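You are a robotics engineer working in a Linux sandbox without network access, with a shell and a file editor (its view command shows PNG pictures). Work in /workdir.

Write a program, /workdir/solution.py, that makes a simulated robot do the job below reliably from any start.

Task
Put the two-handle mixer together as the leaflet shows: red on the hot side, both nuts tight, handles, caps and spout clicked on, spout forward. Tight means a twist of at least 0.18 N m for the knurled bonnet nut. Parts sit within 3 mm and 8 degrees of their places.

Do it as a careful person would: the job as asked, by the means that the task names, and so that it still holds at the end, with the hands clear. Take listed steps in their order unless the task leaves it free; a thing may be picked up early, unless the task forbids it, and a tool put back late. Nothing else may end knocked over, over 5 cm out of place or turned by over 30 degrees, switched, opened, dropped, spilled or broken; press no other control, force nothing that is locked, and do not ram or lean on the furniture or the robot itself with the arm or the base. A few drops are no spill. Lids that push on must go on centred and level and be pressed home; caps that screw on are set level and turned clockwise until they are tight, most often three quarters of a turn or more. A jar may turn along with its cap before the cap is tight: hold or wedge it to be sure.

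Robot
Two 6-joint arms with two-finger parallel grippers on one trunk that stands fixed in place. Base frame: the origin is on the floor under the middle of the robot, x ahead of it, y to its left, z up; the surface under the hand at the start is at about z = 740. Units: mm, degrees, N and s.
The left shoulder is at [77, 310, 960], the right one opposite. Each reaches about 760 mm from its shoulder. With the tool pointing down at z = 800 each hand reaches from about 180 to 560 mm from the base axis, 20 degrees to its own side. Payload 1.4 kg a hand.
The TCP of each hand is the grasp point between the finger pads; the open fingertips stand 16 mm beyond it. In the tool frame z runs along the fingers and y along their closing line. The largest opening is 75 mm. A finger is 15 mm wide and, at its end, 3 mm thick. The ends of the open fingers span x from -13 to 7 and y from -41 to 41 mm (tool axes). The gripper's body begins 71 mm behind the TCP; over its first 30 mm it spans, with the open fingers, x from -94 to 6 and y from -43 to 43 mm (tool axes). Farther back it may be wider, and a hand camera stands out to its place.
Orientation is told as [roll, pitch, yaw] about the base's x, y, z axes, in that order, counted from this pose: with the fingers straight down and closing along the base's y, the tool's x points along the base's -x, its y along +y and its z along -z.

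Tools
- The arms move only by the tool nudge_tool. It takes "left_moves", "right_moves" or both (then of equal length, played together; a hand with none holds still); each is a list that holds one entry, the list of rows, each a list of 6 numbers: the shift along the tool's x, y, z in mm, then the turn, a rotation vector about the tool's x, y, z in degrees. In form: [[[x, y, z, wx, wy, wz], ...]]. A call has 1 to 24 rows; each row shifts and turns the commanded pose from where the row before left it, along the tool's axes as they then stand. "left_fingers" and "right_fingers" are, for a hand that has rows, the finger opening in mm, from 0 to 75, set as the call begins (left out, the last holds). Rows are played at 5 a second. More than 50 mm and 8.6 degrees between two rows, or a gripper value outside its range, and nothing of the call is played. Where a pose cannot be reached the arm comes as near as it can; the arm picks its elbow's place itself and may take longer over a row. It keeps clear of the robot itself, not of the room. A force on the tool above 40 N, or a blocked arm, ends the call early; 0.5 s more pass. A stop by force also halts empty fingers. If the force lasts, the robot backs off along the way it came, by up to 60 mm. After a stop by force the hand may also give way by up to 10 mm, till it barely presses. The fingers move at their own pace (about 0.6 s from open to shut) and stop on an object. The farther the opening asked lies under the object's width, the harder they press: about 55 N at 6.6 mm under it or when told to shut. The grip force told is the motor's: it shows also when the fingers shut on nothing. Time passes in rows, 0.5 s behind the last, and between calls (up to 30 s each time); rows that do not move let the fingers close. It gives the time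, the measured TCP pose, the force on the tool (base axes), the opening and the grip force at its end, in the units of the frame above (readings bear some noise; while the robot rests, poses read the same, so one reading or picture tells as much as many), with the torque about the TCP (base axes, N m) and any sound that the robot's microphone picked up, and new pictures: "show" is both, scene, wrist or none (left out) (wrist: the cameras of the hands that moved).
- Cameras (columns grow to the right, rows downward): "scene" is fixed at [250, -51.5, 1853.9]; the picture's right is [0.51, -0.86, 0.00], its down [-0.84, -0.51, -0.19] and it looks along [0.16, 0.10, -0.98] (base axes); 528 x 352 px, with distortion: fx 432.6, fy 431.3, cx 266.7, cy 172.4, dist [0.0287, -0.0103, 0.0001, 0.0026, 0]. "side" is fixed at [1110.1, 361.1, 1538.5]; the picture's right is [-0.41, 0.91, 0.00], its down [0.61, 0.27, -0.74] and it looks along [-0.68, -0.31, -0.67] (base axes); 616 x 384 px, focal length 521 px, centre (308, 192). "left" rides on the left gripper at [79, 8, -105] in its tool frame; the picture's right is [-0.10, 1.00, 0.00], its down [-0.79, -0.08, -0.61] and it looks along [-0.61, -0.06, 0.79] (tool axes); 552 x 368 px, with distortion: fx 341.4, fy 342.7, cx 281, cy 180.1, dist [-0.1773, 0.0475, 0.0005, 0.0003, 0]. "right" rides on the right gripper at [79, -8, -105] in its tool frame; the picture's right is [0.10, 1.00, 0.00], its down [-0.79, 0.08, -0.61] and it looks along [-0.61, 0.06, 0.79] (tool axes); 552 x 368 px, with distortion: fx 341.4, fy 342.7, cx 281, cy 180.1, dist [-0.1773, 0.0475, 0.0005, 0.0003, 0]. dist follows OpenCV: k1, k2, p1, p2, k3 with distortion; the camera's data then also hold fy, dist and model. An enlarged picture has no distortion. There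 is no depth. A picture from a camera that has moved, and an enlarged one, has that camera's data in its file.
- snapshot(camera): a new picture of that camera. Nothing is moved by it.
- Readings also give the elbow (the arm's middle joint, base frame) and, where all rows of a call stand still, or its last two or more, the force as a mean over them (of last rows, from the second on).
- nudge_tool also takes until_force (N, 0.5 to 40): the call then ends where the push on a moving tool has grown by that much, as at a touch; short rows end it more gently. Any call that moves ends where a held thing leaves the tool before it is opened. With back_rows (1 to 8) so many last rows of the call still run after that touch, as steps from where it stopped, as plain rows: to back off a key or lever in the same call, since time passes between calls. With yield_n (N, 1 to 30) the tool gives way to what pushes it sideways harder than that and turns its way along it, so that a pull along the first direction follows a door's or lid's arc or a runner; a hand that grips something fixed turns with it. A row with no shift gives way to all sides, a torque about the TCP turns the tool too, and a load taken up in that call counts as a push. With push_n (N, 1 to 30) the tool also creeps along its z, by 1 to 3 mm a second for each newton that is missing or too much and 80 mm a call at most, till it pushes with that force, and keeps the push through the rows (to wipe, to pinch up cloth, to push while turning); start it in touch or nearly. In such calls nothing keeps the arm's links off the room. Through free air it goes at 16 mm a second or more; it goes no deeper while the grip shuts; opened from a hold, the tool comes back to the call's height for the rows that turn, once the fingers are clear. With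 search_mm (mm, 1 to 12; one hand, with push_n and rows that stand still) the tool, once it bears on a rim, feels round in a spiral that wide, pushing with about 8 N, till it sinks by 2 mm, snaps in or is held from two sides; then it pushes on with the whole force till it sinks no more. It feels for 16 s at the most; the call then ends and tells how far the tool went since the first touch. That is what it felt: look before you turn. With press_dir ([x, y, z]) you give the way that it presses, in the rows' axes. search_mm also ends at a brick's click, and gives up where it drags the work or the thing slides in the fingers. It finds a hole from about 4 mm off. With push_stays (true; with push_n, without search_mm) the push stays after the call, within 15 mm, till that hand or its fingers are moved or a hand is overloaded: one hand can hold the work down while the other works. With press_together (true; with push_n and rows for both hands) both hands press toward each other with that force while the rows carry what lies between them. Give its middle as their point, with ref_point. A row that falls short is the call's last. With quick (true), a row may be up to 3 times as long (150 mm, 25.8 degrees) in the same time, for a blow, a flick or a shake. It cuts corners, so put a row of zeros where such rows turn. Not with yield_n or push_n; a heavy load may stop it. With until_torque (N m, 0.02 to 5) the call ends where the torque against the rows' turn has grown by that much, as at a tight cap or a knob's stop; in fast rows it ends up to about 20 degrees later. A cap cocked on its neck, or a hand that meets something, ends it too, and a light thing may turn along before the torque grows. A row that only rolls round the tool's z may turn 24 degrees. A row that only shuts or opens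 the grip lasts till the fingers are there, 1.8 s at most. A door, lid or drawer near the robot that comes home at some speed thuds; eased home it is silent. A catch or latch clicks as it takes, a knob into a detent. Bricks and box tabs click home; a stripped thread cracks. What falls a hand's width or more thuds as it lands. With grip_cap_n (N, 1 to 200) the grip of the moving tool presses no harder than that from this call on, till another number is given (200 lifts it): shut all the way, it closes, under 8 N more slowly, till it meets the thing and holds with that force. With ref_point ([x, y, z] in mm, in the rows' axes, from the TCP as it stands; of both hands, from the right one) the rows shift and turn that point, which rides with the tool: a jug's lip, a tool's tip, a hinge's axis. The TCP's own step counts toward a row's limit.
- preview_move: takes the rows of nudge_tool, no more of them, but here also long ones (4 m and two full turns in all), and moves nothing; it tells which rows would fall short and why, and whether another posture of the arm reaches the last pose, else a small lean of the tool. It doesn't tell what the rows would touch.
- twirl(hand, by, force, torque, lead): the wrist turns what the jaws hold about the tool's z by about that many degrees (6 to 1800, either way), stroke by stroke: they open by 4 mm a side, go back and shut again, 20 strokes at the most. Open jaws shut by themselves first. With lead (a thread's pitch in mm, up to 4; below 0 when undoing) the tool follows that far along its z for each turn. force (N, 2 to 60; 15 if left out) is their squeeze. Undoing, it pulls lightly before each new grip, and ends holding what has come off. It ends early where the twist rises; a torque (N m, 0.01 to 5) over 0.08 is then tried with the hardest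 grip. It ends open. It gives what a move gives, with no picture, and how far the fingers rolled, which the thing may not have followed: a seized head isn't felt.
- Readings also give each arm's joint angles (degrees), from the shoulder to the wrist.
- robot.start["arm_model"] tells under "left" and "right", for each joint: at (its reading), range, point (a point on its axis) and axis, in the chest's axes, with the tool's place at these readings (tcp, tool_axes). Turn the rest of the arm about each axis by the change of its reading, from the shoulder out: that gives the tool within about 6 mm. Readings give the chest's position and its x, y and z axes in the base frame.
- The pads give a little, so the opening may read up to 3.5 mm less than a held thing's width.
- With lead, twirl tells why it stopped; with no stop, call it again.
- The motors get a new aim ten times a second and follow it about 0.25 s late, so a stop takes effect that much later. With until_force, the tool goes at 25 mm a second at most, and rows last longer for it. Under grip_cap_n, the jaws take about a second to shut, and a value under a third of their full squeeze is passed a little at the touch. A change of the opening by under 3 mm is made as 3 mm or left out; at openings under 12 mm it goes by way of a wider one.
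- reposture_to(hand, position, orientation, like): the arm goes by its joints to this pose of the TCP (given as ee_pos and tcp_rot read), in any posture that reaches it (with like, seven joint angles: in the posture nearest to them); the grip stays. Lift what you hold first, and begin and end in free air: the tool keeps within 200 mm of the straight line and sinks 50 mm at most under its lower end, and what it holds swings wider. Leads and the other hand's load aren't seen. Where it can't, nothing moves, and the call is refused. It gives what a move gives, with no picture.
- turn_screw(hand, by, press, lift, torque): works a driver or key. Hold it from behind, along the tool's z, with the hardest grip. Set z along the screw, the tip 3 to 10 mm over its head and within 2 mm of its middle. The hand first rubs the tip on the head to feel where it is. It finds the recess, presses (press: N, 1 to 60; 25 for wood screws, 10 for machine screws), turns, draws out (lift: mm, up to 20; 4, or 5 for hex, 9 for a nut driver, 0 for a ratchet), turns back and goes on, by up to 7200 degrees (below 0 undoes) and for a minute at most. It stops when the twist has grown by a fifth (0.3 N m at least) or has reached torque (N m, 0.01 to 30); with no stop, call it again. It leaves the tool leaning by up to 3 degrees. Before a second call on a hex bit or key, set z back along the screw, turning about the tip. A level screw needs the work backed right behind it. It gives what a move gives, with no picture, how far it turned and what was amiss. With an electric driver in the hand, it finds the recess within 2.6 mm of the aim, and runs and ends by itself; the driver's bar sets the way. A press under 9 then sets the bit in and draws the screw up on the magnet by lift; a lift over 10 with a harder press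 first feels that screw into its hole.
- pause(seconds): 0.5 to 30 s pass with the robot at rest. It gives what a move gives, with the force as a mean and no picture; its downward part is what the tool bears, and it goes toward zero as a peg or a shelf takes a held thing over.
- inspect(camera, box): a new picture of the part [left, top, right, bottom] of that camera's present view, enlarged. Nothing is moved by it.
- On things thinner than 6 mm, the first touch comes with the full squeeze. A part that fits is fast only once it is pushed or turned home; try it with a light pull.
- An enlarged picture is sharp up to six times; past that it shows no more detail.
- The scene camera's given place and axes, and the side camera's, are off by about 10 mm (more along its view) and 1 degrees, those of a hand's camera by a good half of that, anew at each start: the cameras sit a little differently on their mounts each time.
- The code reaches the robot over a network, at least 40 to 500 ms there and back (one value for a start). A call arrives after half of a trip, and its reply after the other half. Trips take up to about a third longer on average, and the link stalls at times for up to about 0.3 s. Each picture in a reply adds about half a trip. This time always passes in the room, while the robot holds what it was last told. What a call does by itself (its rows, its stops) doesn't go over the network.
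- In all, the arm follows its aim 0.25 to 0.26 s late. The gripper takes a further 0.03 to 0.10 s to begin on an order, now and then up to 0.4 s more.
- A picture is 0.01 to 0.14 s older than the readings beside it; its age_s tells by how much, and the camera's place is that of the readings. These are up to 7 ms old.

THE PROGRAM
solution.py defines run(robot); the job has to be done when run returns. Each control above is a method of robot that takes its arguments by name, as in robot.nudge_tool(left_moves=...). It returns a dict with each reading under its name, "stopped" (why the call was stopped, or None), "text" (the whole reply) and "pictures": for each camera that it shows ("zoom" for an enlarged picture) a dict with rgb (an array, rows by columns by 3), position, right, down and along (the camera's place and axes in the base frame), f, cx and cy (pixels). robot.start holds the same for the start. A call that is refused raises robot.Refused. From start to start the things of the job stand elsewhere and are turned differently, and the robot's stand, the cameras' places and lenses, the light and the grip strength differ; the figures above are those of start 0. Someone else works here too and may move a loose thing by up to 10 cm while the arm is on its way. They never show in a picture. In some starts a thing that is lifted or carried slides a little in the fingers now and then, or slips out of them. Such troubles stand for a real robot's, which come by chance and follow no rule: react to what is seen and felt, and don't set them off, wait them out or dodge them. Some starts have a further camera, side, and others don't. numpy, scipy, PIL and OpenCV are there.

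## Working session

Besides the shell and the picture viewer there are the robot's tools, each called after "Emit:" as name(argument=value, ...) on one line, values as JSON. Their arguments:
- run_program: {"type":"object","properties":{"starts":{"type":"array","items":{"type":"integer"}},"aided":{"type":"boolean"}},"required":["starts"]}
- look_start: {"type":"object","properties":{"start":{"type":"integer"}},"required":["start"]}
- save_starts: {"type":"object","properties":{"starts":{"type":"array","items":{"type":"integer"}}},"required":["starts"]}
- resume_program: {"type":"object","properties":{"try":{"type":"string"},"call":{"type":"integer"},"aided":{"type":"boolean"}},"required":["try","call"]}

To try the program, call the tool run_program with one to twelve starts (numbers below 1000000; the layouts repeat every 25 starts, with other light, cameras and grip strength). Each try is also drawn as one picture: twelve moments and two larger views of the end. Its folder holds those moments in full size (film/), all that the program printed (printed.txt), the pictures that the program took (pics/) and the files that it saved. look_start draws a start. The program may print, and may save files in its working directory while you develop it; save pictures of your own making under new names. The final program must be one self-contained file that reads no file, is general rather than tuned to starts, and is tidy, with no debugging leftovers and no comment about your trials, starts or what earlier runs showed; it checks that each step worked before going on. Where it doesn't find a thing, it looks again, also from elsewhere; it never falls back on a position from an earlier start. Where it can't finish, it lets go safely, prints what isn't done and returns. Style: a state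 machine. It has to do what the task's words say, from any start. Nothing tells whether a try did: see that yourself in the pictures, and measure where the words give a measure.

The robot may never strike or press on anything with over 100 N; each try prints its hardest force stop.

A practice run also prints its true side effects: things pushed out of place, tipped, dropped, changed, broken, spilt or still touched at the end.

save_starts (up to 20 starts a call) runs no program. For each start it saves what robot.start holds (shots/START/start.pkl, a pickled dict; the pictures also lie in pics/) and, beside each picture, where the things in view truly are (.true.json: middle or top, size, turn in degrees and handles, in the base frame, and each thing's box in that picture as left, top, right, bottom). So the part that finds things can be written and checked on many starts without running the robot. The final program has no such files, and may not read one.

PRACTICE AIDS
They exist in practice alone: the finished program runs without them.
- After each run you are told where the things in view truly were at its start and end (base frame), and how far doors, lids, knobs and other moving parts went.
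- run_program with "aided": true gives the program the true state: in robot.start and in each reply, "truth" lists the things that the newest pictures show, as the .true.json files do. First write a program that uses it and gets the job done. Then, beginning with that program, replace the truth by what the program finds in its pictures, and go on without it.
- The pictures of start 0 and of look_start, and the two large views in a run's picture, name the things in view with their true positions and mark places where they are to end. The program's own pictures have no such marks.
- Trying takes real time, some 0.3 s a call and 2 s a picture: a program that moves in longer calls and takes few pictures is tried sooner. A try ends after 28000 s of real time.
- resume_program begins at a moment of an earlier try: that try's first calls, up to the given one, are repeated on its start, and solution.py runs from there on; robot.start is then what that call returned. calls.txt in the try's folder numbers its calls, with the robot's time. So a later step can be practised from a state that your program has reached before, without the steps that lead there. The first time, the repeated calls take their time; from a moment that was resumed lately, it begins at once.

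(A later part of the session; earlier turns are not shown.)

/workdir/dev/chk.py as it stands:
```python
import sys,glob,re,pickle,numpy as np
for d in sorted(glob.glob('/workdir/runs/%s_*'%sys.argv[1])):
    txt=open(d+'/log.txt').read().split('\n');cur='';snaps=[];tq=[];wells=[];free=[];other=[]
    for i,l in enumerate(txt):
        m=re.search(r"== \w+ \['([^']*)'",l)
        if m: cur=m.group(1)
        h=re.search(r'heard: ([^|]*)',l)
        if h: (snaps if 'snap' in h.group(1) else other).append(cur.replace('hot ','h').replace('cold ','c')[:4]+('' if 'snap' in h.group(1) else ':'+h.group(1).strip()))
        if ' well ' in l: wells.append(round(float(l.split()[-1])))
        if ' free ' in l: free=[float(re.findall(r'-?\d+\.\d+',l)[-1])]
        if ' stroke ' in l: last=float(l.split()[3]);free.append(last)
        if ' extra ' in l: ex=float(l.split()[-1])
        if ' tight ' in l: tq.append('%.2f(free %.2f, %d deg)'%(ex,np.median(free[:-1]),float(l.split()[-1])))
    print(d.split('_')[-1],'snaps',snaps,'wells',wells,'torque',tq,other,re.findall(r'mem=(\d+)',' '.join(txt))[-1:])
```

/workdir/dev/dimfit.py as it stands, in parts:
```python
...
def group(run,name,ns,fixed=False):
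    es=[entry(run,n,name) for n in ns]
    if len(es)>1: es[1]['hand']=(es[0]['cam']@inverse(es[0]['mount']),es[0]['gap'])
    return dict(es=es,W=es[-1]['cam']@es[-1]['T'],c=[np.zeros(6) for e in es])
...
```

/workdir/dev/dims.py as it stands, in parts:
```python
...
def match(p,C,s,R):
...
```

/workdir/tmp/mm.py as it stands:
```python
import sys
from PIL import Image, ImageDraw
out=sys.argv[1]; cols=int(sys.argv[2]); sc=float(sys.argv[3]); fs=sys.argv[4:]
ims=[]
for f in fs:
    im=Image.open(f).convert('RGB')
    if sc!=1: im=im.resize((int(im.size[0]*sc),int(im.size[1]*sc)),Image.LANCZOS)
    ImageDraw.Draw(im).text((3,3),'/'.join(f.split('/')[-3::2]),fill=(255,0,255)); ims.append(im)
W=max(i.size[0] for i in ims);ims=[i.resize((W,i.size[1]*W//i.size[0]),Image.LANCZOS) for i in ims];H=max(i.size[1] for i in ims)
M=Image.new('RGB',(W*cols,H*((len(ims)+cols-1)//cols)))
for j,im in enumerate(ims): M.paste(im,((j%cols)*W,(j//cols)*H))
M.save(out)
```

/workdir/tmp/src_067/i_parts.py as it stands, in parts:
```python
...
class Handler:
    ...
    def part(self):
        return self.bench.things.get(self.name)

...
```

Emit:
run_program(starts=[400,401,402,403,404,406,409,411,412,413,414,416])

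```text
start 400: the program ran to its end; ended at 1439 s after 1192 calls; force stops 0; side effects: none; picture: runs/068_start400/film.png
truly, at the start (base frame, mm): faucet body middle [537.0, -52.0, 783.0], turned -128.0 degrees; rubber seat middle [442.0, 146.0, 749.0], turned -10.0 degrees; hot cartridge middle [600.0, 230.0, 775.0], turned -90.0 degrees; cover bell middle [525.0, 290.0, 768.0], turned -90.0 degrees; rubber seat middle [445.0, -380.0, 749.0], turned -90.0 degrees; cold cartridge middle [600.0, -315.0, 775.0], turned -90.0 degrees; cover bell middle [525.0, -260.0, 768.0], turned -90.0 degrees; drain lift rod middle [600.0, 160.0, 794.0], turned -90.0 degrees; knurled bonnet nut middle [441.0, 205.0, 752.0], turned 18.0 degrees; red banded handle middle [529.0, 220.0, 759.0], turned 28.0 degrees; hot index cap middle [459.0, 366.0, 748.0], turned 37.0 degrees; knurled bonnet nut middle [383.0, -313.0, 748.0], turned 151.0 degrees; blue banded handle middle [525.0, -340.0, 759.0], turned -90.0 degrees; cold index cap middle [465.0, -280.0, 752.0], turned 140.0 degrees; faucet spout middle [564.0, -385.0, 801.0], turned -90.0 degrees; faucet fittings tray middle [525.0, -320.0, 754.0], turned -90.0 degrees
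truly, at the end (base frame, mm): faucet body middle [308.0, -12.0, 783.0], turned -94.0 degrees; rubber seat middle [314.0, 63.0, 797.0], turned 20.0 degrees; hot cartridge middle [314.0, 63.0, 833.0], turned -134.0 degrees; cover bell middle [313.0, 64.0, 816.0], turned -135.0 degrees; rubber seat middle [302.0, -89.0, 797.0], turned 12.0 degrees; cold cartridge middle [302.0, -88.0, 833.0], turned -45.0 degrees; cover bell middle [303.0, -88.0, 816.0], turned -44.0 degrees; drain lift rod middle [331.0, -14.0, 842.0], turned -109.0 degrees; knurled bonnet nut middle [314.0, 63.0, 827.0], turned -33.0 degrees; red banded handle middle [314.0, 63.0, 864.0], turned -30.0 degrees; hot index cap middle [314.0, 63.0, 881.0], turned -67.0 degrees; knurled bonnet nut middle [302.0, -88.0, 827.0], turned 173.0 degrees; blue banded handle middle [302.0, -88.0, 864.0], turned -119.0 degrees; cold index cap middle [302.0, -88.0, 881.0], turned -173.0 degrees; faucet spout middle [274.0, -9.0, 850.0], turned -95.0 degrees; faucet fittings tray middle [522.0, -319.0, 754.0], turned -90.0 degrees
The mixer is put together.
calls 1192 real 2174 s cpu 161

start 401: the program ran to its end; ended at 1644 s after 1223 calls; force stops 0; side effects: none; picture: runs/068_start401/film.png
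truly, at the start (base frame, mm): faucet body middle [540.0, -10.0, 783.0], turned -99.0 degrees; rubber seat middle [396.0, 196.0, 745.0], turned 156.0 degrees; hot cartridge middle [600.0, 280.0, 775.0], turned -90.0 degrees; cover bell middle [525.0, 340.0, 768.0], turned -90.0 degrees; rubber seat middle [445.0, -330.0, 749.0], turned -90.0 degrees; cold cartridge middle [600.0, -265.0, 775.0], turned -90.0 degrees; cover bell middle [525.0, -210.0, 768.0], turned -90.0 degrees; drain lift rod middle [600.0, 210.0, 794.0], turned -90.0 degrees; knurled bonnet nut middle [450.0, 280.0, 752.0], turned -90.0 degrees; red banded handle middle [530.0, 185.0, 759.0], turned -111.0 degrees; hot index cap middle [418.0, 357.0, 752.0], turned -177.0 degrees; knurled bonnet nut middle [450.0, -270.0, 752.0], turned -90.0 degrees; blue banded handle middle [525.0, -290.0, 759.0], turned -90.0 degrees; cold index cap middle [404.0, -132.0, 748.0], turned -98.0 degrees; faucet spout middle [564.0, -335.0, 801.0], turned -90.0 degrees; faucet tray middle [525.0, 280.0, 754.0], turned -90.0 degrees
truly, at the end (base frame, mm): faucet body middle [302.0, 1.0, 783.0], turned -102.0 degrees; rubber seat middle [318.0, 74.0, 797.0], turned 113.0 degrees; hot cartridge middle [318.0, 75.0, 833.0], turned -132.0 degrees; cover bell middle [319.0, 75.0, 816.0], turned -133.0 degrees; rubber seat middle [286.0, -73.0, 797.0], turned -25.0 degrees; cold cartridge middle [286.0, -74.0, 833.0], turned -42.0 degrees; cover bell middle [285.0, -74.0, 816.0], turned -57.0 degrees; drain lift rod middle [326.0, -6.0, 842.0], turned -143.0 degrees; knurled bonnet nut middle [319.0, 75.0, 827.0], turned -143.0 degrees; red banded handle middle [318.0, 75.0, 864.0], turned -168.0 degrees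; hot index cap middle [318.0, 75.0, 881.0], turned 142.0 degrees; knurled bonnet nut middle [286.0, -74.0, 827.0], turned -62.0 degrees; blue banded handle middle [286.0, -74.0, 864.0], turned -117.0 degrees; cold index cap middle [286.0, -74.0, 881.0], turned -111.0 degrees; faucet spout middle [268.0, 8.0, 850.0], turned -102.0 degrees; faucet tray middle [525.0, 279.0, 754.0], turned -90.0 degrees
Trouble: the cold seat is not where it was.
Trouble: the rod is not where it was.
The mixer is put together.
calls 1223 real 2420 s cpu 207

start 402: the program ran to its end; ended at 1628 s after 1273 calls; force stops 0; side effects: none; picture: runs/068_start402/film.png
truly, at the start (base frame, mm): faucet body middle [515.0, 19.0, 783.0], turned -96.0 degrees; rubber seat middle [395.0, 251.0, 745.0], turned 8.0 degrees; hot cartridge middle [600.0, 280.0, 775.0], turned -90.0 degrees; cover bell middle [525.0, 340.0, 768.0], turned -90.0 degrees; rubber seat middle [445.0, -330.0, 749.0], turned -90.0 degrees; cold cartridge middle [600.0, -265.0, 775.0], turned -90.0 degrees; cover bell middle [525.0, -210.0, 768.0], turned -90.0 degrees; drain lift rod middle [600.0, 210.0, 794.0], turned -90.0 degrees; knurled bonnet nut middle [381.0, 190.0, 748.0], turned 0.0 degrees; red banded handle middle [496.0, 196.0, 759.0], turned -94.0 degrees; hot index cap middle [405.0, 411.0, 748.0], turned -12.0 degrees; knurled bonnet nut middle [382.0, -175.0, 748.0], turned -101.0 degrees; blue banded handle middle [525.0, -290.0, 759.0], turned -90.0 degrees; cold index cap middle [473.0, -150.0, 749.0], turned 100.0 degrees; faucet spout middle [564.0, -335.0, 801.0], turned -90.0 degrees; faucet tray middle [525.0, 280.0, 754.0], turned -90.0 degrees
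truly, at the end (base frame, mm): faucet body middle [307.0, 7.0, 783.0], turned -92.0 degrees; rubber seat middle [310.0, 83.0, 797.0], turned -34.0 degrees; hot cartridge middle [310.0, 83.0, 833.0], turned -132.0 degrees; cover bell middle [309.0, 84.0, 816.0], turned -132.0 degrees; rubber seat middle [303.0, -69.0, 797.0], turned -147.0 degrees; cold cartridge middle [304.0, -69.0, 833.0], turned -42.0 degrees; cover bell middle [304.0, -70.0, 816.0], turned -57.0 degrees; drain lift rod middle [330.0, 7.0, 842.0], turned -107.0 degrees; knurled bonnet nut middle [310.0, 83.0, 827.0], turned -34.0 degrees; red banded handle middle [310.0, 83.0, 864.0], turned -26.0 degrees; hot index cap middle [310.0, 83.0, 881.0], turned -128.0 degrees; knurled bonnet nut middle [303.0, -69.0, 827.0], turned -76.0 degrees; blue banded handle middle [304.0, -69.0, 864.0], turned -117.0 degrees; cold index cap middle [304.0, -69.0, 881.0], turned 57.0 degrees; faucet spout middle [272.0, 8.0, 850.0], turned -92.0 degrees; faucet tray middle [525.0, 280.0, 754.0], turned -90.0 degrees
Trouble: the right hand was stopped on its way.
Trouble: the left hand was stopped on its way.
The mixer is put together.
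calls 1273 real 2398 s cpu 215

start 403: the program ran to its end; ended at 1915 s after 1176 calls; force stops 0; side effects: none; picture: runs/068_start403/film.png
truly, at the start (base frame, mm): faucet body middle [544.0, 4.0, 783.0], turned -119.0 degrees; rubber seat middle [378.0, 278.0, 745.0], turned -34.0 degrees; hot cartridge middle [600.0, 280.0, 775.0], turned -90.0 degrees; cover bell middle [525.0, 340.0, 768.0], turned -90.0 degrees; rubber seat middle [445.0, -330.0, 749.0], turned -90.0 degrees; cold cartridge middle [600.0, -265.0, 775.0], turned -90.0 degrees; cover bell middle [525.0, -210.0, 768.0], turned -90.0 degrees; drain lift rod middle [600.0, 210.0, 794.0], turned -90.0 degrees; knurled bonnet nut middle [375.0, 220.0, 748.0], turned 0.0 degrees; red banded handle middle [477.0, 245.0, 759.0], turned 153.0 degrees; hot index cap middle [290.0, 350.0, 748.0], turned 129.0 degrees; knurled bonnet nut middle [389.0, -168.0, 748.0], turned 163.0 degrees; blue banded handle middle [525.0, -290.0, 759.0], turned -90.0 degrees; cold index cap middle [457.0, -241.0, 752.0], turned 37.0 degrees; faucet spout middle [564.0, -335.0, 801.0], turned -90.0 degrees; faucet tray middle [525.0, 280.0, 754.0], turned -90.0 degrees
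truly, at the end (base frame, mm): faucet body middle [308.0, 6.0, 783.0], turned -94.0 degrees; rubber seat middle [312.0, 82.0, 797.0], turned -77.0 degrees; hot cartridge middle [313.0, 82.0, 833.0], turned -134.0 degrees; cover bell middle [313.0, 83.0, 816.0], turned -134.0 degrees; rubber seat middle [303.0, -70.0, 797.0], turned -89.0 degrees; cold cartridge middle [303.0, -69.0, 833.0], turned -44.0 degrees; cover bell middle [302.0, -70.0, 816.0], turned -58.0 degrees; drain lift rod middle [331.0, 5.0, 842.0], turned -112.0 degrees; knurled bonnet nut middle [313.0, 82.0, 827.0], turned -37.0 degrees; red banded handle middle [313.0, 82.0, 864.0], turned 124.0 degrees; hot index cap middle [313.0, 82.0, 881.0], turned 70.0 degrees; knurled bonnet nut middle [303.0, -69.0, 827.0], turned -170.0 degrees; blue banded handle middle [303.0, -69.0, 864.0], turned -118.0 degrees; cold index cap middle [303.0, -69.0, 881.0], turned 69.0 degrees; faucet spout middle [273.0, 8.0, 850.0], turned -93.0 degrees; faucet tray middle [525.0, 280.0, 754.0], turned -90.0 degrees
The mixer is put together.
calls 1176 real 2676 s cpu 167

start 404: the program ran to its end; ended at 2062 s after 1214 calls; force stops 0; side effects: none; picture: runs/068_start404/film.png
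truly, at the start (base frame, mm): faucet body middle [508.0, -144.0, 783.0], turned 15.0 degrees; rubber seat middle [505.0, 190.0, 749.0], turned 108.0 degrees; hot cartridge middle [600.0, 180.0, 775.0], turned -90.0 degrees; cover bell middle [525.0, 240.0, 768.0], turned -90.0 degrees; rubber seat middle [445.0, -430.0, 749.0], turned -90.0 degrees; cold cartridge middle [600.0, -365.0, 775.0], turned -90.0 degrees; cover bell middle [525.0, -310.0, 768.0], turned -90.0 degrees; drain lift rod middle [600.0, 110.0, 794.0], turned -90.0 degrees; knurled bonnet nut middle [289.0, 105.0, 748.0], turned -28.0 degrees; red banded handle middle [498.0, 118.0, 759.0], turned 121.0 degrees; hot index cap middle [336.0, 259.0, 748.0], turned 42.0 degrees; knurled bonnet nut middle [444.0, -336.0, 752.0], turned -78.0 degrees; blue banded handle middle [525.0, -390.0, 759.0], turned -90.0 degrees; cold index cap middle [380.0, -325.0, 748.0], turned -26.0 degrees; faucet spout middle [564.0, -435.0, 801.0], turned -90.0 degrees; faucet fittings tray middle [525.0, -370.0, 754.0], turned -90.0 degrees
truly, at the end (base frame, mm): faucet body middle [318.0, -61.0, 783.0], turned -88.0 degrees; hot cartridge middle [316.0, 14.0, 833.0], turned -123.0 degrees; cover bell middle [315.0, 14.0, 816.0], turned -123.0 degrees; rubber seat middle [320.0, -137.0, 797.0], turned 1.0 degrees; cold cartridge middle [321.0, -137.0, 833.0], turned -59.0 degrees; cover bell middle [320.0, -137.0, 816.0], turned -58.0 degrees; drain lift rod middle [340.0, -62.0, 842.0], turned -94.0 degrees; knurled bonnet nut middle [315.0, 15.0, 827.0], turned -40.0 degrees; red banded handle middle [316.0, 14.0, 864.0], turned 117.0 degrees; hot index cap middle [316.0, 14.0, 881.0], turned 9.0 degrees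; knurled bonnet nut middle [320.0, -137.0, 827.0], turned -23.0 degrees; blue banded handle middle [321.0, -137.0, 864.0], turned -133.0 degrees; cold index cap middle [321.0, -137.0, 881.0], turned 5.0 degrees; faucet spout middle [283.0, -62.0, 850.0], turned -88.0 degrees; faucet fittings tray middle [522.0, -369.0, 754.0], turned -90.0 degrees
The mixer is put together.
calls 1214 real 2786 s cpu 165

start 406: the program ran to its end; ended at 1800 s after 1297 calls; force stops 0; side effects: none; picture: runs/068_start406/film.png
truly, at the start (base frame, mm): faucet body middle [553.0, 19.0, 783.0], turned 78.0 degrees; rubber seat middle [377.0, 142.0, 745.0], turned -177.0 degrees; hot cartridge middle [600.0, 280.0, 775.0], turned -90.0 degrees; cover bell middle [525.0, 340.0, 768.0], turned -90.0 degrees; rubber seat middle [445.0, -330.0, 749.0], turned -90.0 degrees; cold cartridge middle [600.0, -265.0, 775.0], turned -90.0 degrees; cover bell middle [525.0, -210.0, 768.0], turned -90.0 degrees; drain lift rod middle [600.0, 210.0, 794.0], turned -90.0 degrees; knurled bonnet nut middle [381.0, 236.0, 748.0], turned 20.0 degrees; red banded handle middle [495.0, 233.0, 759.0], turned -60.0 degrees; hot index cap middle [344.0, 414.0, 748.0], turned 106.0 degrees; knurled bonnet nut middle [448.0, -281.0, 752.0], turned 8.0 degrees; blue banded handle middle [525.0, -290.0, 759.0], turned -90.0 degrees; cold index cap middle [395.0, -226.0, 750.0], turned 98.0 degrees; faucet spout middle [564.0, -335.0, 801.0], turned -90.0 degrees; faucet tray middle [525.0, 280.0, 754.0], turned -90.0 degrees
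truly, at the end (base frame, mm): faucet body middle [289.0, -8.0, 783.0], turned -94.0 degrees; rubber seat middle [293.0, 68.0, 797.0], turned 170.0 degrees; hot cartridge middle [294.0, 67.0, 833.0], turned -133.0 degrees; cover bell middle [294.0, 68.0, 816.0], turned -134.0 degrees; rubber seat middle [284.0, -85.0, 797.0], turned 15.0 degrees; cold cartridge middle [284.0, -84.0, 833.0], turned -44.0 degrees; cover bell middle [284.0, -84.0, 816.0], turned -58.0 degrees; drain lift rod middle [310.0, -10.0, 842.0], turned -68.0 degrees; knurled bonnet nut middle [294.0, 67.0, 827.0], turned -32.0 degrees; red banded handle middle [294.0, 67.0, 864.0], turned -89.0 degrees; hot index cap middle [294.0, 67.0, 881.0], turned 47.0 degrees; knurled bonnet nut middle [284.0, -84.0, 827.0], turned 17.0 degrees; blue banded handle middle [284.0, -84.0, 864.0], turned -119.0 degrees; cold index cap middle [284.0, -84.0, 881.0], turned 146.0 degrees; faucet spout middle [254.0, -6.0, 850.0], turned -93.0 degrees; faucet fittings tray middle [522.0, -269.0, 754.0], turned -90.0 degrees
Trouble: the rod is not where it was.
Trouble: the rod is not where it was.
The mixer is put together.
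calls 1297 real 2523 s cpu 188

start 409: the program ran to its end; ended at 1781 s after 1207 calls; force stops 0; side effects: none; picture: runs/068_start409/film.png
truly, at the start (base frame, mm): faucet body middle [538.0, -135.0, 783.0], turned -10.0 degrees; rubber seat middle [439.0, 48.0, 745.0], turned 68.0 degrees; hot cartridge middle [614.0, 189.0, 775.0], turned -88.0 degrees; cover bell middle [538.0, 247.0, 768.0], turned -88.0 degrees; rubber seat middle [444.0, -411.0, 749.0], turned -91.0 degrees; cold cartridge middle [600.0, -349.0, 775.0], turned -91.0 degrees; cover bell middle [526.0, -293.0, 768.0], turned -91.0 degrees; drain lift rod middle [616.0, 119.0, 794.0], turned -88.0 degrees; knurled bonnet nut middle [377.0, 40.0, 748.0], turned 4.0 degrees; red banded handle middle [495.0, 46.0, 755.0], turned 178.0 degrees; hot index cap middle [330.0, 215.0, 748.0], turned -95.0 degrees; knurled bonnet nut middle [465.0, -330.0, 752.0], turned -1.0 degrees; blue banded handle middle [525.0, -373.0, 759.0], turned -91.0 degrees; cold index cap middle [450.0, -273.0, 752.0], turned -117.0 degrees; faucet spout middle [563.0, -418.0, 801.0], turned -91.0 degrees; faucet fittings tray middle [525.0, -353.0, 754.0], turned -91.0 degrees
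truly, at the end (base frame, mm): faucet body middle [280.0, -52.0, 783.0], turned -88.0 degrees; rubber seat middle [277.0, 24.0, 797.0], turned 89.0 degrees; hot cartridge middle [277.0, 24.0, 833.0], turned -132.0 degrees; cover bell middle [277.0, 24.0, 816.0], turned -127.0 degrees; rubber seat middle [282.0, -128.0, 797.0], turned 10.0 degrees; cold cartridge middle [283.0, -128.0, 833.0], turned -49.0 degrees; cover bell middle [283.0, -128.0, 816.0], turned -49.0 degrees; drain lift rod middle [305.0, -50.0, 842.0], turned -53.0 degrees; knurled bonnet nut middle [277.0, 24.0, 827.0], turned -17.0 degrees; red banded handle middle [277.0, 24.0, 864.0], turned -171.0 degrees; hot index cap middle [277.0, 24.0, 881.0], turned -127.0 degrees; knurled bonnet nut middle [282.0, -128.0, 827.0], turned 62.0 degrees; blue banded handle middle [283.0, -128.0, 864.0], turned -123.0 degrees; cold index cap middle [283.0, -128.0, 881.0], turned -120.0 degrees; faucet spout middle [245.0, -53.0, 850.0], turned -88.0 degrees; faucet fittings tray middle [522.0, -351.0, 754.0], turned -92.0 degrees
Trouble: the rod is not where it was.
The mixer is put together.
calls 1207 real 2528 s cpu 177

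start 411: the program ran to its end; ended at 1832 s after 1159 calls; force stops 0; side effects: none; picture: runs/068_start411/film.png
truly, at the start (base frame, mm): faucet body middle [533.0, 14.0, 783.0], turned -77.0 degrees; rubber seat middle [437.0, 278.0, 749.0], turned 72.0 degrees; hot cartridge middle [600.0, 280.0, 775.0], turned -90.0 degrees; cover bell middle [525.0, 340.0, 768.0], turned -90.0 degrees; rubber seat middle [448.0, -323.0, 749.0], turned -86.0 degrees; cold cartridge middle [598.0, -247.0, 775.0], turned -86.0 degrees; cover bell middle [519.0, -198.0, 768.0], turned -86.0 degrees; drain lift rod middle [600.0, 210.0, 794.0], turned -90.0 degrees; knurled bonnet nut middle [376.0, 249.0, 748.0], turned 3.0 degrees; red banded handle middle [549.0, 214.0, 759.0], turned 101.0 degrees; hot index cap middle [395.0, 327.0, 750.0], turned -162.0 degrees; knurled bonnet nut middle [448.0, -263.0, 752.0], turned -86.0 degrees; blue banded handle middle [525.0, -277.0, 759.0], turned -86.0 degrees; cold index cap middle [417.0, -194.0, 752.0], turned -87.0 degrees; faucet spout middle [566.0, -320.0, 801.0], turned -86.0 degrees; faucet fittings tray middle [523.0, -258.0, 754.0], turned -86.0 degrees
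truly, at the end (base frame, mm): faucet body middle [313.0, -1.0, 783.0], turned -87.0 degrees; rubber seat middle [308.0, 75.0, 797.0], turned 25.0 degrees; hot cartridge middle [308.0, 74.0, 833.0], turned -137.0 degrees; cover bell middle [308.0, 75.0, 816.0], turned -138.0 degrees; rubber seat middle [317.0, -77.0, 797.0], turned 16.0 degrees; cold cartridge middle [317.0, -77.0, 833.0], turned -42.0 degrees; cover bell middle [317.0, -77.0, 816.0], turned -59.0 degrees; drain lift rod middle [336.0, 0.0, 842.0], turned -92.0 degrees; knurled bonnet nut middle [308.0, 75.0, 827.0], turned -37.0 degrees; red banded handle middle [308.0, 74.0, 864.0], turned 69.0 degrees; hot index cap middle [308.0, 74.0, 881.0], turned 149.0 degrees; knurled bonnet nut middle [317.0, -77.0, 827.0], turned -66.0 degrees; blue banded handle middle [317.0, -77.0, 864.0], turned -119.0 degrees; cold index cap middle [317.0, -77.0, 881.0], turned -44.0 degrees; faucet spout middle [278.0, -3.0, 850.0], turned -87.0 degrees; faucet fittings tray middle [519.0, -257.0, 754.0], turned -86.0 degrees
The mixer is put together.
calls 1159 real 2562 s cpu 163

start 412: the program ran to its end; ended at 1423 s after 1107 calls; force stops 0; side effects: none; picture: runs/068_start412/film.png
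truly, at the start (base frame, mm): faucet body middle [508.0, 3.0, 783.0], turned -87.0 degrees; rubber seat middle [423.0, 202.0, 749.0], turned 59.0 degrees; hot cartridge middle [600.0, 280.0, 775.0], turned -90.0 degrees; cover bell middle [525.0, 340.0, 768.0], turned -90.0 degrees; rubber seat middle [448.0, -320.0, 749.0], turned -92.0 degrees; cold cartridge middle [605.0, -260.0, 775.0], turned -92.0 degrees; cover bell middle [532.0, -202.0, 768.0], turned -92.0 degrees; drain lift rod middle [600.0, 210.0, 794.0], turned -90.0 degrees; knurled bonnet nut middle [429.0, 268.0, 752.0], turned -148.0 degrees; red banded handle middle [501.0, 224.0, 759.0], turned 103.0 degrees; hot index cap middle [326.0, 297.0, 748.0], turned 36.0 degrees; knurled bonnet nut middle [432.0, -257.0, 752.0], turned 108.0 degrees; blue banded handle middle [529.0, -282.0, 759.0], turned -92.0 degrees; cold index cap middle [396.0, -170.0, 748.0], turned -179.0 degrees; faucet spout middle [566.0, -329.0, 801.0], turned -92.0 degrees; faucet fittings tray middle [530.0, -262.0, 754.0], turned -92.0 degrees
truly, at the end (base frame, mm): faucet body middle [310.0, -6.0, 783.0], turned -79.0 degrees; rubber seat middle [296.0, 68.0, 797.0], turned 11.0 degrees; hot cartridge middle [296.0, 69.0, 833.0], turned -140.0 degrees; cover bell middle [296.0, 70.0, 816.0], turned -140.0 degrees; rubber seat middle [326.0, -81.0, 797.0], turned -95.0 degrees; cold cartridge middle [325.0, -80.0, 833.0], turned -52.0 degrees; cover bell middle [325.0, -81.0, 816.0], turned -66.0 degrees; drain lift rod middle [335.0, -1.0, 842.0], turned -94.0 degrees; knurled bonnet nut middle [296.0, 68.0, 827.0], turned 155.0 degrees; red banded handle middle [296.0, 69.0, 864.0], turned 68.0 degrees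; hot index cap middle [296.0, 69.0, 881.0], turned -4.0 degrees; knurled bonnet nut middle [325.0, -81.0, 827.0], turned 141.0 degrees; blue banded handle middle [325.0, -80.0, 864.0], turned -126.0 degrees; cold index cap middle [325.0, -80.0, 881.0], turned -138.0 degrees; faucet spout middle [277.0, -13.0, 850.0], turned -79.0 degrees; faucet tray middle [525.0, 280.0, 754.0], turned -90.0 degrees
The mixer is put together.
calls 1107 real 2171 s cpu 156

start 413: the program ran to its end; ended at 1421 s after 1152 calls; force stops 0; side effects: none; picture: runs/068_start413/film.png
truly, at the start (base frame, mm): faucet body middle [495.0, -61.0, 783.0], turned -92.0 degrees; rubber seat middle [411.0, 88.0, 745.0], turned 178.0 degrees; hot cartridge middle [600.0, 230.0, 775.0], turned -90.0 degrees; cover bell middle [525.0, 290.0, 768.0], turned -90.0 degrees; rubber seat middle [445.0, -380.0, 749.0], turned -90.0 degrees; cold cartridge middle [600.0, -315.0, 775.0], turned -90.0 degrees; cover bell middle [525.0, -260.0, 768.0], turned -90.0 degrees; drain lift rod middle [600.0, 160.0, 794.0], turned -90.0 degrees; knurled bonnet nut middle [450.0, 230.0, 752.0], turned -90.0 degrees; red banded handle middle [462.0, 161.0, 759.0], turned -120.0 degrees; hot index cap middle [247.0, 269.0, 748.0], turned 120.0 degrees; knurled bonnet nut middle [434.0, -268.0, 752.0], turned 83.0 degrees; blue banded handle middle [525.0, -340.0, 759.0], turned -90.0 degrees; cold index cap middle [382.0, -216.0, 748.0], turned -17.0 degrees; faucet spout middle [564.0, -385.0, 801.0], turned -90.0 degrees; faucet fittings tray middle [525.0, -320.0, 754.0], turned -90.0 degrees
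truly, at the end (base frame, mm): faucet body middle [302.0, 2.0, 783.0], turned -105.0 degrees; rubber seat middle [321.0, 75.0, 797.0], turned 148.0 degrees; hot cartridge middle [322.0, 76.0, 833.0], turned -120.0 degrees; cover bell middle [322.0, 76.0, 816.0], turned -135.0 degrees; rubber seat middle [283.0, -72.0, 797.0], turned 11.0 degrees; cold cartridge middle [283.0, -72.0, 833.0], turned -45.0 degrees; cover bell middle [284.0, -72.0, 816.0], turned -45.0 degrees; drain lift rod middle [324.0, -4.0, 842.0], turned -120.0 degrees; knurled bonnet nut middle [322.0, 75.0, 827.0], turned -141.0 degrees; red banded handle middle [322.0, 76.0, 864.0], turned -136.0 degrees; hot index cap middle [322.0, 76.0, 881.0], turned 134.0 degrees; knurled bonnet nut middle [283.0, -72.0, 827.0], turned 119.0 degrees; blue banded handle middle [283.0, -72.0, 864.0], turned -120.0 degrees; cold index cap middle [283.0, -72.0, 881.0], turned 13.0 degrees; faucet spout middle [269.0, 11.0, 850.0], turned -104.0 degrees; faucet fittings tray middle [523.0, -319.0, 754.0], turned -90.0 degrees
The mixer is put together.
calls 1152 real 2173 s cpu 155

start 414: the program ran to its end; ended at 1490 s after 1226 calls; force stops 0; side effects: none; picture: runs/068_start414/film.png
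truly, at the start (base frame, mm): faucet body middle [541.0, 12.0, 783.0], turned 75.0 degrees; rubber seat middle [429.0, 140.0, 745.0], turned 68.0 degrees; hot cartridge middle [600.0, 280.0, 775.0], turned -90.0 degrees; cover bell middle [525.0, 340.0, 768.0], turned -90.0 degrees; rubber seat middle [445.0, -330.0, 749.0], turned -90.0 degrees; cold cartridge middle [600.0, -265.0, 775.0], turned -90.0 degrees; cover bell middle [525.0, -210.0, 768.0], turned -90.0 degrees; drain lift rod middle [600.0, 210.0, 794.0], turned -90.0 degrees; knurled bonnet nut middle [381.0, 188.0, 748.0], turned -176.0 degrees; red banded handle middle [508.0, 219.0, 759.0], turned -136.0 degrees; hot index cap middle [364.0, 393.0, 748.0], turned 122.0 degrees; knurled bonnet nut middle [450.0, -270.0, 752.0], turned -90.0 degrees; blue banded handle middle [525.0, -290.0, 759.0], turned -90.0 degrees; cold index cap middle [384.0, -196.0, 748.0], turned -84.0 degrees; faucet spout middle [564.0, -335.0, 801.0], turned -90.0 degrees; faucet fittings tray middle [525.0, -270.0, 754.0], turned -90.0 degrees
truly, at the end (base frame, mm): faucet body middle [300.0, -7.0, 783.0], turned -85.0 degrees; rubber seat middle [293.0, 69.0, 797.0], turned 23.0 degrees; hot cartridge middle [293.0, 69.0, 833.0], turned -136.0 degrees; cover bell middle [293.0, 70.0, 816.0], turned -136.0 degrees; rubber seat middle [306.0, -82.0, 797.0], turned -91.0 degrees; cold cartridge middle [306.0, -82.0, 833.0], turned -46.0 degrees; cover bell middle [306.0, -83.0, 816.0], turned -60.0 degrees; drain lift rod middle [324.0, -5.0, 842.0], turned -101.0 degrees; knurled bonnet nut middle [293.0, 69.0, 827.0], turned 146.0 degrees; red banded handle middle [293.0, 69.0, 864.0], turned 179.0 degrees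; hot index cap middle [293.0, 69.0, 881.0], turned 61.0 degrees; knurled bonnet nut middle [306.0, -83.0, 827.0], turned -53.0 degrees; blue banded handle middle [306.0, -82.0, 864.0], turned -120.0 degrees; cold index cap middle [306.0, -82.0, 881.0], turned -54.0 degrees; faucet spout middle [265.0, -10.0, 850.0], turned -85.0 degrees; faucet fittings tray middle [522.0, -270.0, 754.0], turned -91.0 degrees
The mixer is put together.
calls 1226 real 2253 s cpu 170

start 416: the program ran to its end; ended at 1667 s after 1215 calls; force stops 0; side effects: none; picture: runs/068_start416/film.png
truly, at the start (base frame, mm): faucet body middle [553.0, -110.0, 783.0], turned -147.0 degrees; rubber seat middle [474.0, 152.0, 749.0], turned -43.0 degrees; hot cartridge middle [650.0, 180.0, 775.0], turned -90.0 degrees; cover bell middle [575.0, 240.0, 768.0], turned -90.0 degrees; rubber seat middle [478.0, -419.0, 749.0], turned -94.0 degrees; cold cartridge middle [637.0, -365.0, 775.0], turned -94.0 degrees; cover bell middle [566.0, -305.0, 768.0], turned -94.0 degrees; drain lift rod middle [650.0, 110.0, 794.0], turned -90.0 degrees; knurled bonnet nut middle [427.0, 76.0, 748.0], turned 133.0 degrees; red banded handle middle [510.0, 48.0, 755.0], turned -7.0 degrees; hot index cap middle [417.0, 304.0, 748.0], turned 18.0 degrees; knurled bonnet nut middle [487.0, -359.0, 752.0], turned -94.0 degrees; blue banded handle middle [561.0, -384.0, 759.0], turned -94.0 degrees; cold index cap middle [499.0, -267.0, 752.0], turned 49.0 degrees; faucet spout middle [596.0, -432.0, 801.0], turned -94.0 degrees; faucet fittings tray middle [562.0, -365.0, 754.0], turned -94.0 degrees
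truly, at the end (base frame, mm): faucet body middle [275.0, -23.0, 783.0], turned -92.0 degrees; rubber seat middle [277.0, 53.0, 797.0], turned -96.0 degrees; hot cartridge middle [277.0, 52.0, 833.0], turned -127.0 degrees; cover bell middle [277.0, 53.0, 816.0], turned -123.0 degrees; rubber seat middle [273.0, -99.0, 797.0], turned 14.0 degrees; cold cartridge middle [273.0, -98.0, 833.0], turned -47.0 degrees; cover bell middle [273.0, -99.0, 816.0], turned -46.0 degrees; drain lift rod middle [298.0, -24.0, 842.0], turned -87.0 degrees; knurled bonnet nut middle [277.0, 53.0, 827.0], turned 87.0 degrees; red banded handle middle [277.0, 52.0, 864.0], turned 17.0 degrees; hot index cap middle [277.0, 52.0, 881.0], turned -35.0 degrees; knurled bonnet nut middle [273.0, -99.0, 827.0], turned -55.0 degrees; blue banded handle middle [273.0, -98.0, 864.0], turned -120.0 degrees; cold index cap middle [273.0, -98.0, 881.0], turned 8.0 degrees; faucet spout middle [240.0, -22.0, 850.0], turned -92.0 degrees; faucet fittings tray middle [559.0, -364.0, 754.0], turned -94.0 degrees
The mixer is put together.
calls 1215 real 2388 s cpu 172
```

```bash
cd /workdir; python3 dev/chk.py 068 | cut -c1-170; rm -rf runs/068_*/pics; for n in 401 406 409; do echo "--- $n"; awk '/== FETCH \[.rod/{p=1} p' runs/068_start$n/log.txt | grep -v "option\|lower\|fits\|settle\|lift\|RECOVER\|SURVEY" | head -32 | cut -c1-200; done
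```

```text
start400 snaps ['hhan', 'chan', 'hcap', 'ccap', 'spou'] wells [35, 0, 39, 0] torque ['0.38(free 0.09, 1107 deg)', '0.43(free 0.07, 1106 deg)'] [] ['286']
start401 snaps ['hhan', 'chan', 'hcap', 'ccap', 'spou'] wells [30, 1, 33, 34, 34, 0] torque ['0.52(free 0.07, 1093 deg)', '0.43(free 0.08, 1105 deg)'] [] ['335']
start402 snaps ['hhan', 'chan', 'hcap', 'ccap', 'spou'] wells [17, 1, 27, 24, 28, 1] torque ['0.42(free 0.11, 1099 deg)', '0.38(free 0.07, 1105 deg)'] ['csea:thud'] ['331
start403 snaps ['hhan', 'chan', 'hcap', 'ccap', 'spou'] wells [29, 1, 22, 1] torque ['0.42(free 0.12, 1099 deg)', '0.42(free 0.10, 1108 deg)'] [] ['283']
start404 snaps ['hhan', 'chan', 'hcap', 'ccap', 'spou'] wells [23, 1, 51, 0] torque ['0.41(free 0.12, 1092 deg)', '0.39(free 0.10, 1102 deg)'] [] ['287']
start406 snaps ['hhan', 'chan', 'hcap', 'ccap', 'spou'] wells [27, 1, 28, 1] torque ['0.41(free 0.08, 1105 deg)', '0.40(free 0.09, 1100 deg)'] [] ['304']
start409 snaps ['hhan', 'chan', 'hcap', 'ccap', 'spou'] wells [26, 0, 21, 0] torque ['0.42(free 0.09, 1099 deg)', '0.43(free 0.07, 1092 deg)'] [] ['336']
start411 snaps ['hhan', 'chan', 'hcap', 'ccap', 'spou'] wells [28, 0, 37, 0] torque ['0.37(free 0.07, 1100 deg)', '0.44(free 0.07, 1095 deg)'] [] ['288']
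start412 snaps ['hhan', 'chan', 'hcap', 'ccap', 'spou'] wells [35, 1, 35, 1] torque ['0.47(free 0.10, 1088 deg)', '0.47(free 0.10, 1094 deg)'] [] ['290']
start413 snaps ['hhan', 'chan', 'hcap', 'ccap', 'spou'] wells [20, 0, 26, 1] torque ['0.40(free 0.05, 1118 deg)', '0.42(free 0.08, 1094 deg)'] [] ['292']
start414 snaps ['hhan', 'chan', 'hcap', 'ccap', 'spou'] wells [31, 1, 28, 0] torque ['0.44(free 0.10, 1094 deg)', '0.42(free 0.09, 1091 deg)'] [] ['286']
start416 snaps ['hhan', 'chan', 'hcap', 'ccap', 'spou'] wells [39, 1, 40, 0] torque ['0.39(free 0.07, 1090 deg)', '0.46(free 0.07, 1095 deg)'] [] ['344']
--- 401
1152 == FETCH ['rod'] t=1540 real=2291 cpu=198 mem=335
1153   see rod 0.46 sz:0.46 | sz:0.46 moved [-0.6 -0.1  0.1 -0.3 -0.2  0. ]
1154   see rod NO l:0.28(0x) | l:0.28(0x) moved [0. 0. 0. 0. 0. 0.]
Trouble: the rod is not where it was.
1172   see body 0.52 sz:0.52 | sz:0.52 moved [ 0.  -0.1  0.   0.   0.   0. ]
1172    body [ 294.6    0.8 -102.4] {} missing set() doubtful {'rod'}
1172 == SEARCH ['rod'] t=1553 real=2306 cpu=200 mem=335
1172    guess [586 196] 0.31 0.19 [92, 93, 94, 90, 89, 86, 87]
1172    guess [628 330] 0.23 0.22 [100, 84, 92, 87, 85]
1172    guess [628 266] 0.23 0.31 [82, 84]
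1172    guess [250 540] 0.22 0.16 [90, 101, 86]
1172    guess [514 166] 0.21 0.24 [88, 85]
1177   see rod 0.53 sz:0.47 lz:0.55 rz:0.57 moved [-1.1  0.6 -0.5  0.2  0.2 -0.1]
1177    examine [(0, np.float64(0.53))] [591. 209. 744.]
1179 == FETCH ['rod'] t=1576 real=2323 cpu=202 mem=335
1180   see rod 0.44 l:0.44 | l:0.43 moved [ 0.  -0.  -0.   0.   0.  -0.1]
1183   see rod 0.43 l:0.43 | l:0.43 moved [ 0.   0.   0.1  0.  -0.  -0.1]
1187    shut 13.0 26.9
1190 == OFFER ['rod'] t=1596 real=2341 cpu=203 mem=335
1193   see body 0.49 l:0.59 r:0.39 | l:0.59 r:0.36 | r:0.33 l:0.60 moved [0. 0. 0. 0. 0. 0.]
1195   see body 0.49 l:0.49 rz:0.48 moved [-0. -0.  0.  0.  0. -0.]
1195   see rod 0.57 l:0.39(15) rz:0.40 | l:0.54 rz:0.24(19) | rz:0.55(14) l:0.58 moved [ -2.5   3.8 -13.4   0.5   1.6  -0. ]
1195 == INSERT ['rod'] t=1605 real=2363 cpu=205 mem=335
1199   see body 0.46 lz:0.49 rz:0.43 moved [-0.  0.  0.  0.  0. -0.]
1199   see rod 0.49 lz:0.53(12) rz:0.45 | lz:0.59 rz:0.46 | rz:0.49 lz:0.57 moved [-0.6  0.2 -0.   0.2  0.3 -0. ]
1216 == FASTEN ['rod'] t=1629 real=2404 cpu=206 mem=335
1216 == CHECK ['rod'] t=1629 real=2404 cpu=206 mem=335
1219   see body NO l:0.00(0x) | l:0.00(0x) moved [0. 0. 0. 0. 0. 0.]
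1221   see body 0.53 lz:0.60 rz:0.46 moved [-0.  0.  0.  0.  0. -0.]
1221   see rod 0.52 lz:0.62 rz:0.43(15) | lz:0.61 rz:0.43 | rz:0.43 lz:0.53 moved [ 0.   0.2 -1.8 -2.9  0.5  0. ]
1221    INSPECT rod 0.5222325323165768 [  0.09   0.14  -1.78  -2.72   1.25 -29.95]
1221 == ADVANCE ['rod'] t=1635 real=2413 cpu=207 mem=335
--- 406
1204 == FETCH ['rod'] t=1655 real=2376 cpu=174 mem=287
1205   see rod 0.50 sz:0.50 | sz:0.50 moved [-0.5  0.1  0.1  0.  -0.2  0. ]
1206   see rod NO l:0.28(0x) | l:0.28(0x) moved [0. 0. 0. 0. 0. 0.]
Trouble: the rod is not where it was.
1224   see body 0.53 sz:0.53 | sz:0.53 moved [ 0. -0.  0.  0.  0.  0.]
1224    body [290.2  -8.5 -93.5] {} missing set() doubtful {'rod'}
1224 == SEARCH ['rod'] t=1671 real=2392 cpu=176 mem=287
1224    guess [592 202] 0.30 0.26 [87, 85, 89, 90, 90, 104, 95]
1224    guess [636 336] 0.21 0.25 [90]
1224    guess [668 224] 0.19 0.59 [84, 88, 90, 94, 89, 88, 88]
1224    guess [448 176] 0.17 0.28 [91]
1224    guess [198 304] 0.17 0.26 [92, 85, 92]
1229   see rod 0.53 sz:0.49 lz:0.55 rz:0.56 moved [-0.5  1.3 -1.3  0.4  0.1 -0.1]
1229    examine [(0, np.float64(0.53))] [600. 209. 744.]
1231 == FETCH ['rod'] t=1697 real=2411 cpu=178 mem=287
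1232   see rod NO l:0.28(0x) | l:0.28(0x) moved [0. 0. 0. 0. 0. 0.]
Trouble: the rod is not where it was.
1250   see body 0.53 sz:0.53 | sz:0.52 moved [ 0. -0.  0.  0.  0.  0.]
1250    body [289.8  -8.7 -93.5] {} missing set() doubtful {'rod'}
1250 == SEARCH ['rod'] t=1706 real=2428 cpu=180 mem=304
1250    guess [592 202] 0.30 0.26 [88, 84, 94, 91, 89, 91, 88]
1250    guess [636 334] 0.22 0.26 [91, 83]
1250    guess [668 226] 0.18 0.58 [86, 90, 89, 78, 81, 92, 95]
1250    guess [450 174] 0.17 0.28 [96]
1250    guess [540 174] 0.17 0.27 [94, 91]
1255   see rod 0.53 sz:0.50 lz:0.58 rz:0.52 moved [-0.5  0.9 -1.2  0.3  0.2  0. ]
1255    examine [(0, np.float64(0.53))] [600. 209. 744.]
1257 == FETCH ['rod'] t=1732 real=2447 cpu=183 mem=304
1258   see rod 0.39 l:0.39 | l:0.38 moved [ 0.   0.1 -0.   0.1 -0.  -0.1]
1261   see rod 0.43 l:0.43 | l:0.44 moved [ 0.   0.1 -0.1  0.  -0.  -0. ]
1264    shut 12.9 28.2
1267 == OFFER ['rod'] t=1752 real=2465 cpu=184 mem=304
--- 409
1129 == FETCH ['rod'] t=1658 real=2397 cpu=169 mem=336
1130   see rod 0.44 sz:0.44 | sz:0.44 moved [ 0.  -0.2  0.1 -0.  -0.1  0. ]
1132   see rod NO l:0.29(0x) | l:0.28(0x) moved [0. 0. 0. 0. 0. 0.]
Trouble: the rod is not where it was.
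1150   see body 0.57 sz:0.57 moved [ 0.  0.  0.  0.  0. -0.]
1150    body [272.3 -52.1 -87.8] {} missing set() doubtful {'rod'}
1150 == SEARCH ['rod'] t=1676 real=2415 cpu=170 mem=336
1150    guess [606 106] 0.31 0.21 [99, 98, 95, 94, 89, 87, 96]
1150    guess [542  72] 0.21 0.18 [91, 92]
1150    guess [594 290] 0.21 0.23 [89, 93, 88, 87, 87]
1150    guess [688  98] 0.20 0.25 [90, 86, 91, 88, 90, 92, 87]
1150    guess [474  70] 0.20 0.48 [89, 86, 87, 86, 86, 88, 90]
1155   see rod 0.50 sz:0.45 lz:0.51 rz:0.55 moved [-0.7  0.5 -0.6  0.4  0.4 -0.2]
1155    examine [(0, np.float64(0.5))] [608. 119. 744.]
1157 == FETCH ['rod'] t=1702 real=2433 cpu=173 mem=336
1159   see rod 0.53 l:0.53 | l:0.52 moved [-0.   0.1 -0.4  0.1 -0.  -0.1]
1162   see rod 0.56 l:0.56 moved [ 0.   0.  -0.1  0.  -0.  -0. ]
1169    shut 12.9 27.7
1172 == OFFER ['rod'] t=1729 real=2458 cpu=174 mem=336
1175   see body 0.25 l:0.00(0x) r:0.51 | l:0.00(0x) r:0.50 | r:0.50 l:0.00(0x) moved [ 0.  0.  0.  0.  0. -0.]
1177   see body 0.24 l:0.00(0x) rz:0.49 moved [-0. -0.  0.  0.  0. -0.]
1177   see rod 0.60 l:0.59 rz:0.61 moved [-0.9  0.9  0.3  0.3  0.5 -0. ]
1177 == INSERT ['rod'] t=1738 real=2473 cpu=175 mem=336
1181   see body 0.24 l:0.00(0x) rz:0.49 moved [-0. -0.  0.  0.  0. -0.]
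1181   see rod 0.60 l:0.58 rz:0.62 moved [-0.2 -0.2  0.  -0.   0.1 -0. ]
1200 == FASTEN ['rod'] t=1766 real=2513 cpu=176 mem=336
1200 == CHECK ['rod'] t=1766 real=2513 cpu=176 mem=336
1203   see body NO l:0.00(0x) | l:0.00(0x) moved [0. 0. 0. 0. 0. 0.]
1205   see body 0.24 l:0.00(0x) rz:0.48 moved [-0.  0.  0.  0.  0.  0.]
1205   see rod 0.51 l:0.58 rz:0.43 | l:0.58 rz:0.47 | rz:0.47 l:0.53 moved [-0.   0.  -0.8 -1.9 -1.  -0.5]
1205    INSPECT rod 0.5054110590331929 [ -0.     0.05  -0.85  -2.    -0.86 -10.5 ]
1205 == ADVANCE ['rod'] t=1772 real=2523 cpu=177 mem=336
```

```bash
cd /workdir && python3 tmp/mm.py tmp/a.png 2 0.9 runs/068_start401/v1154_l_rod.jpg runs/068_start406/v1232_l_rod.jpg runs/068_start409/v1132_l_rod.jpg runs/068_start406/v1258_l_rod.jpg; python3 - <<'E'
import glob,re,collections
sc=collections.defaultdict(list)
for f in glob.glob('/workdir/runs/0[56][0-9]_*/log.txt'):
    st=None;k=0
    for l in open(f):
        m=re.match(r"\d+ == (\w+) \['(.*?)'\]",l)
        if m: st=m.group(1);part=m.group(2);k=0
        m=re.match(r"\d+   see (.*?) (NO|0\.\d+) (.*) moved",l)
        if m and st=='FETCH' and m.group(1)==part:
            s=max(map(float,re.findall(r':(-?0\.\d+)',m.group(3))))
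            if m.group(3)[0]!='s': sc[part.split()[-1],k].append(s);k+=1
for k,v in sorted(sc.items()): v=sorted(v);print(k,len(v),v[:12],v[len(v)//2])
E
```

```text
('bell', 0) 45 [0.17, 0.55, 0.56, 0.57, 0.57, 0.57, 0.57, 0.58, 0.58, 0.58, 0.6, 0.6] 0.62
('bell', 1) 44 [0.55, 0.56, 0.58, 0.58, 0.59, 0.59, 0.59, 0.59, 0.59, 0.59, 0.6, 0.6] 0.63
('cap', 0) 45 [0.54, 0.55, 0.56, 0.57, 0.57, 0.57, 0.57, 0.59, 0.59, 0.59, 0.59, 0.59] 0.63
('cap', 1) 45 [0.01, 0.53, 0.55, 0.55, 0.55, 0.55, 0.56, 0.56, 0.56, 0.57, 0.58, 0.58] 0.61
('cartridge', 0) 46 [0.46, 0.47, 0.48, 0.49, 0.5, 0.5, 0.5, 0.5, 0.5, 0.5, 0.5, 0.5] 0.53
('cartridge', 1) 46 [0.44, 0.48, 0.48, 0.49, 0.49, 0.49, 0.5, 0.5, 0.5, 0.5, 0.51, 0.51] 0.53
('handle', 0) 46 [0.02, 0.52, 0.55, 0.56, 0.56, 0.56, 0.57, 0.57, 0.58, 0.58, 0.58, 0.59] 0.62
('handle', 1) 45 [0.53, 0.54, 0.56, 0.56, 0.56, 0.57, 0.57, 0.57, 0.58, 0.59, 0.59, 0.59] 0.62
('nut', 0) 56 [0.05, 0.06, 0.07, 0.09, 0.1, 0.11, 0.28, 0.45, 0.49, 0.5, 0.54, 0.54] 0.59
('nut', 1) 49 [0.35, 0.51, 0.51, 0.52, 0.52, 0.53, 0.53, 0.54, 0.54, 0.55, 0.55, 0.55] 0.59
('rod', 0) 26 [0.28, 0.28, 0.28, 0.29, 0.34, 0.35, 0.38, 0.38, 0.39, 0.39, 0.39, 0.4] 0.41
('rod', 1) 22 [0.32, 0.35, 0.36, 0.37, 0.4, 0.41, 0.41, 0.42, 0.42, 0.43, 0.43, 0.44] 0.44
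('seat', 0) 52 [0.55, 0.58, 0.62, 0.65, 0.65, 0.65, 0.66, 0.66, 0.67, 0.67, 0.68, 0.69] 0.74
('seat', 1) 52 [0.16, 0.56, 0.58, 0.62, 0.63, 0.64, 0.64, 0.65, 0.65, 0.66, 0.66, 0.66] 0.74
('spout', 0) 22 [0.53, 0.53, 0.53, 0.55, 0.55, 0.55, 0.55, 0.55, 0.56, 0.56, 0.58, 0.58] 0.58
('spout', 1) 22 [0.5, 0.52, 0.52, 0.54, 0.55, 0.55, 0.55, 0.56, 0.56, 0.56, 0.56, 0.56] 0.56
```

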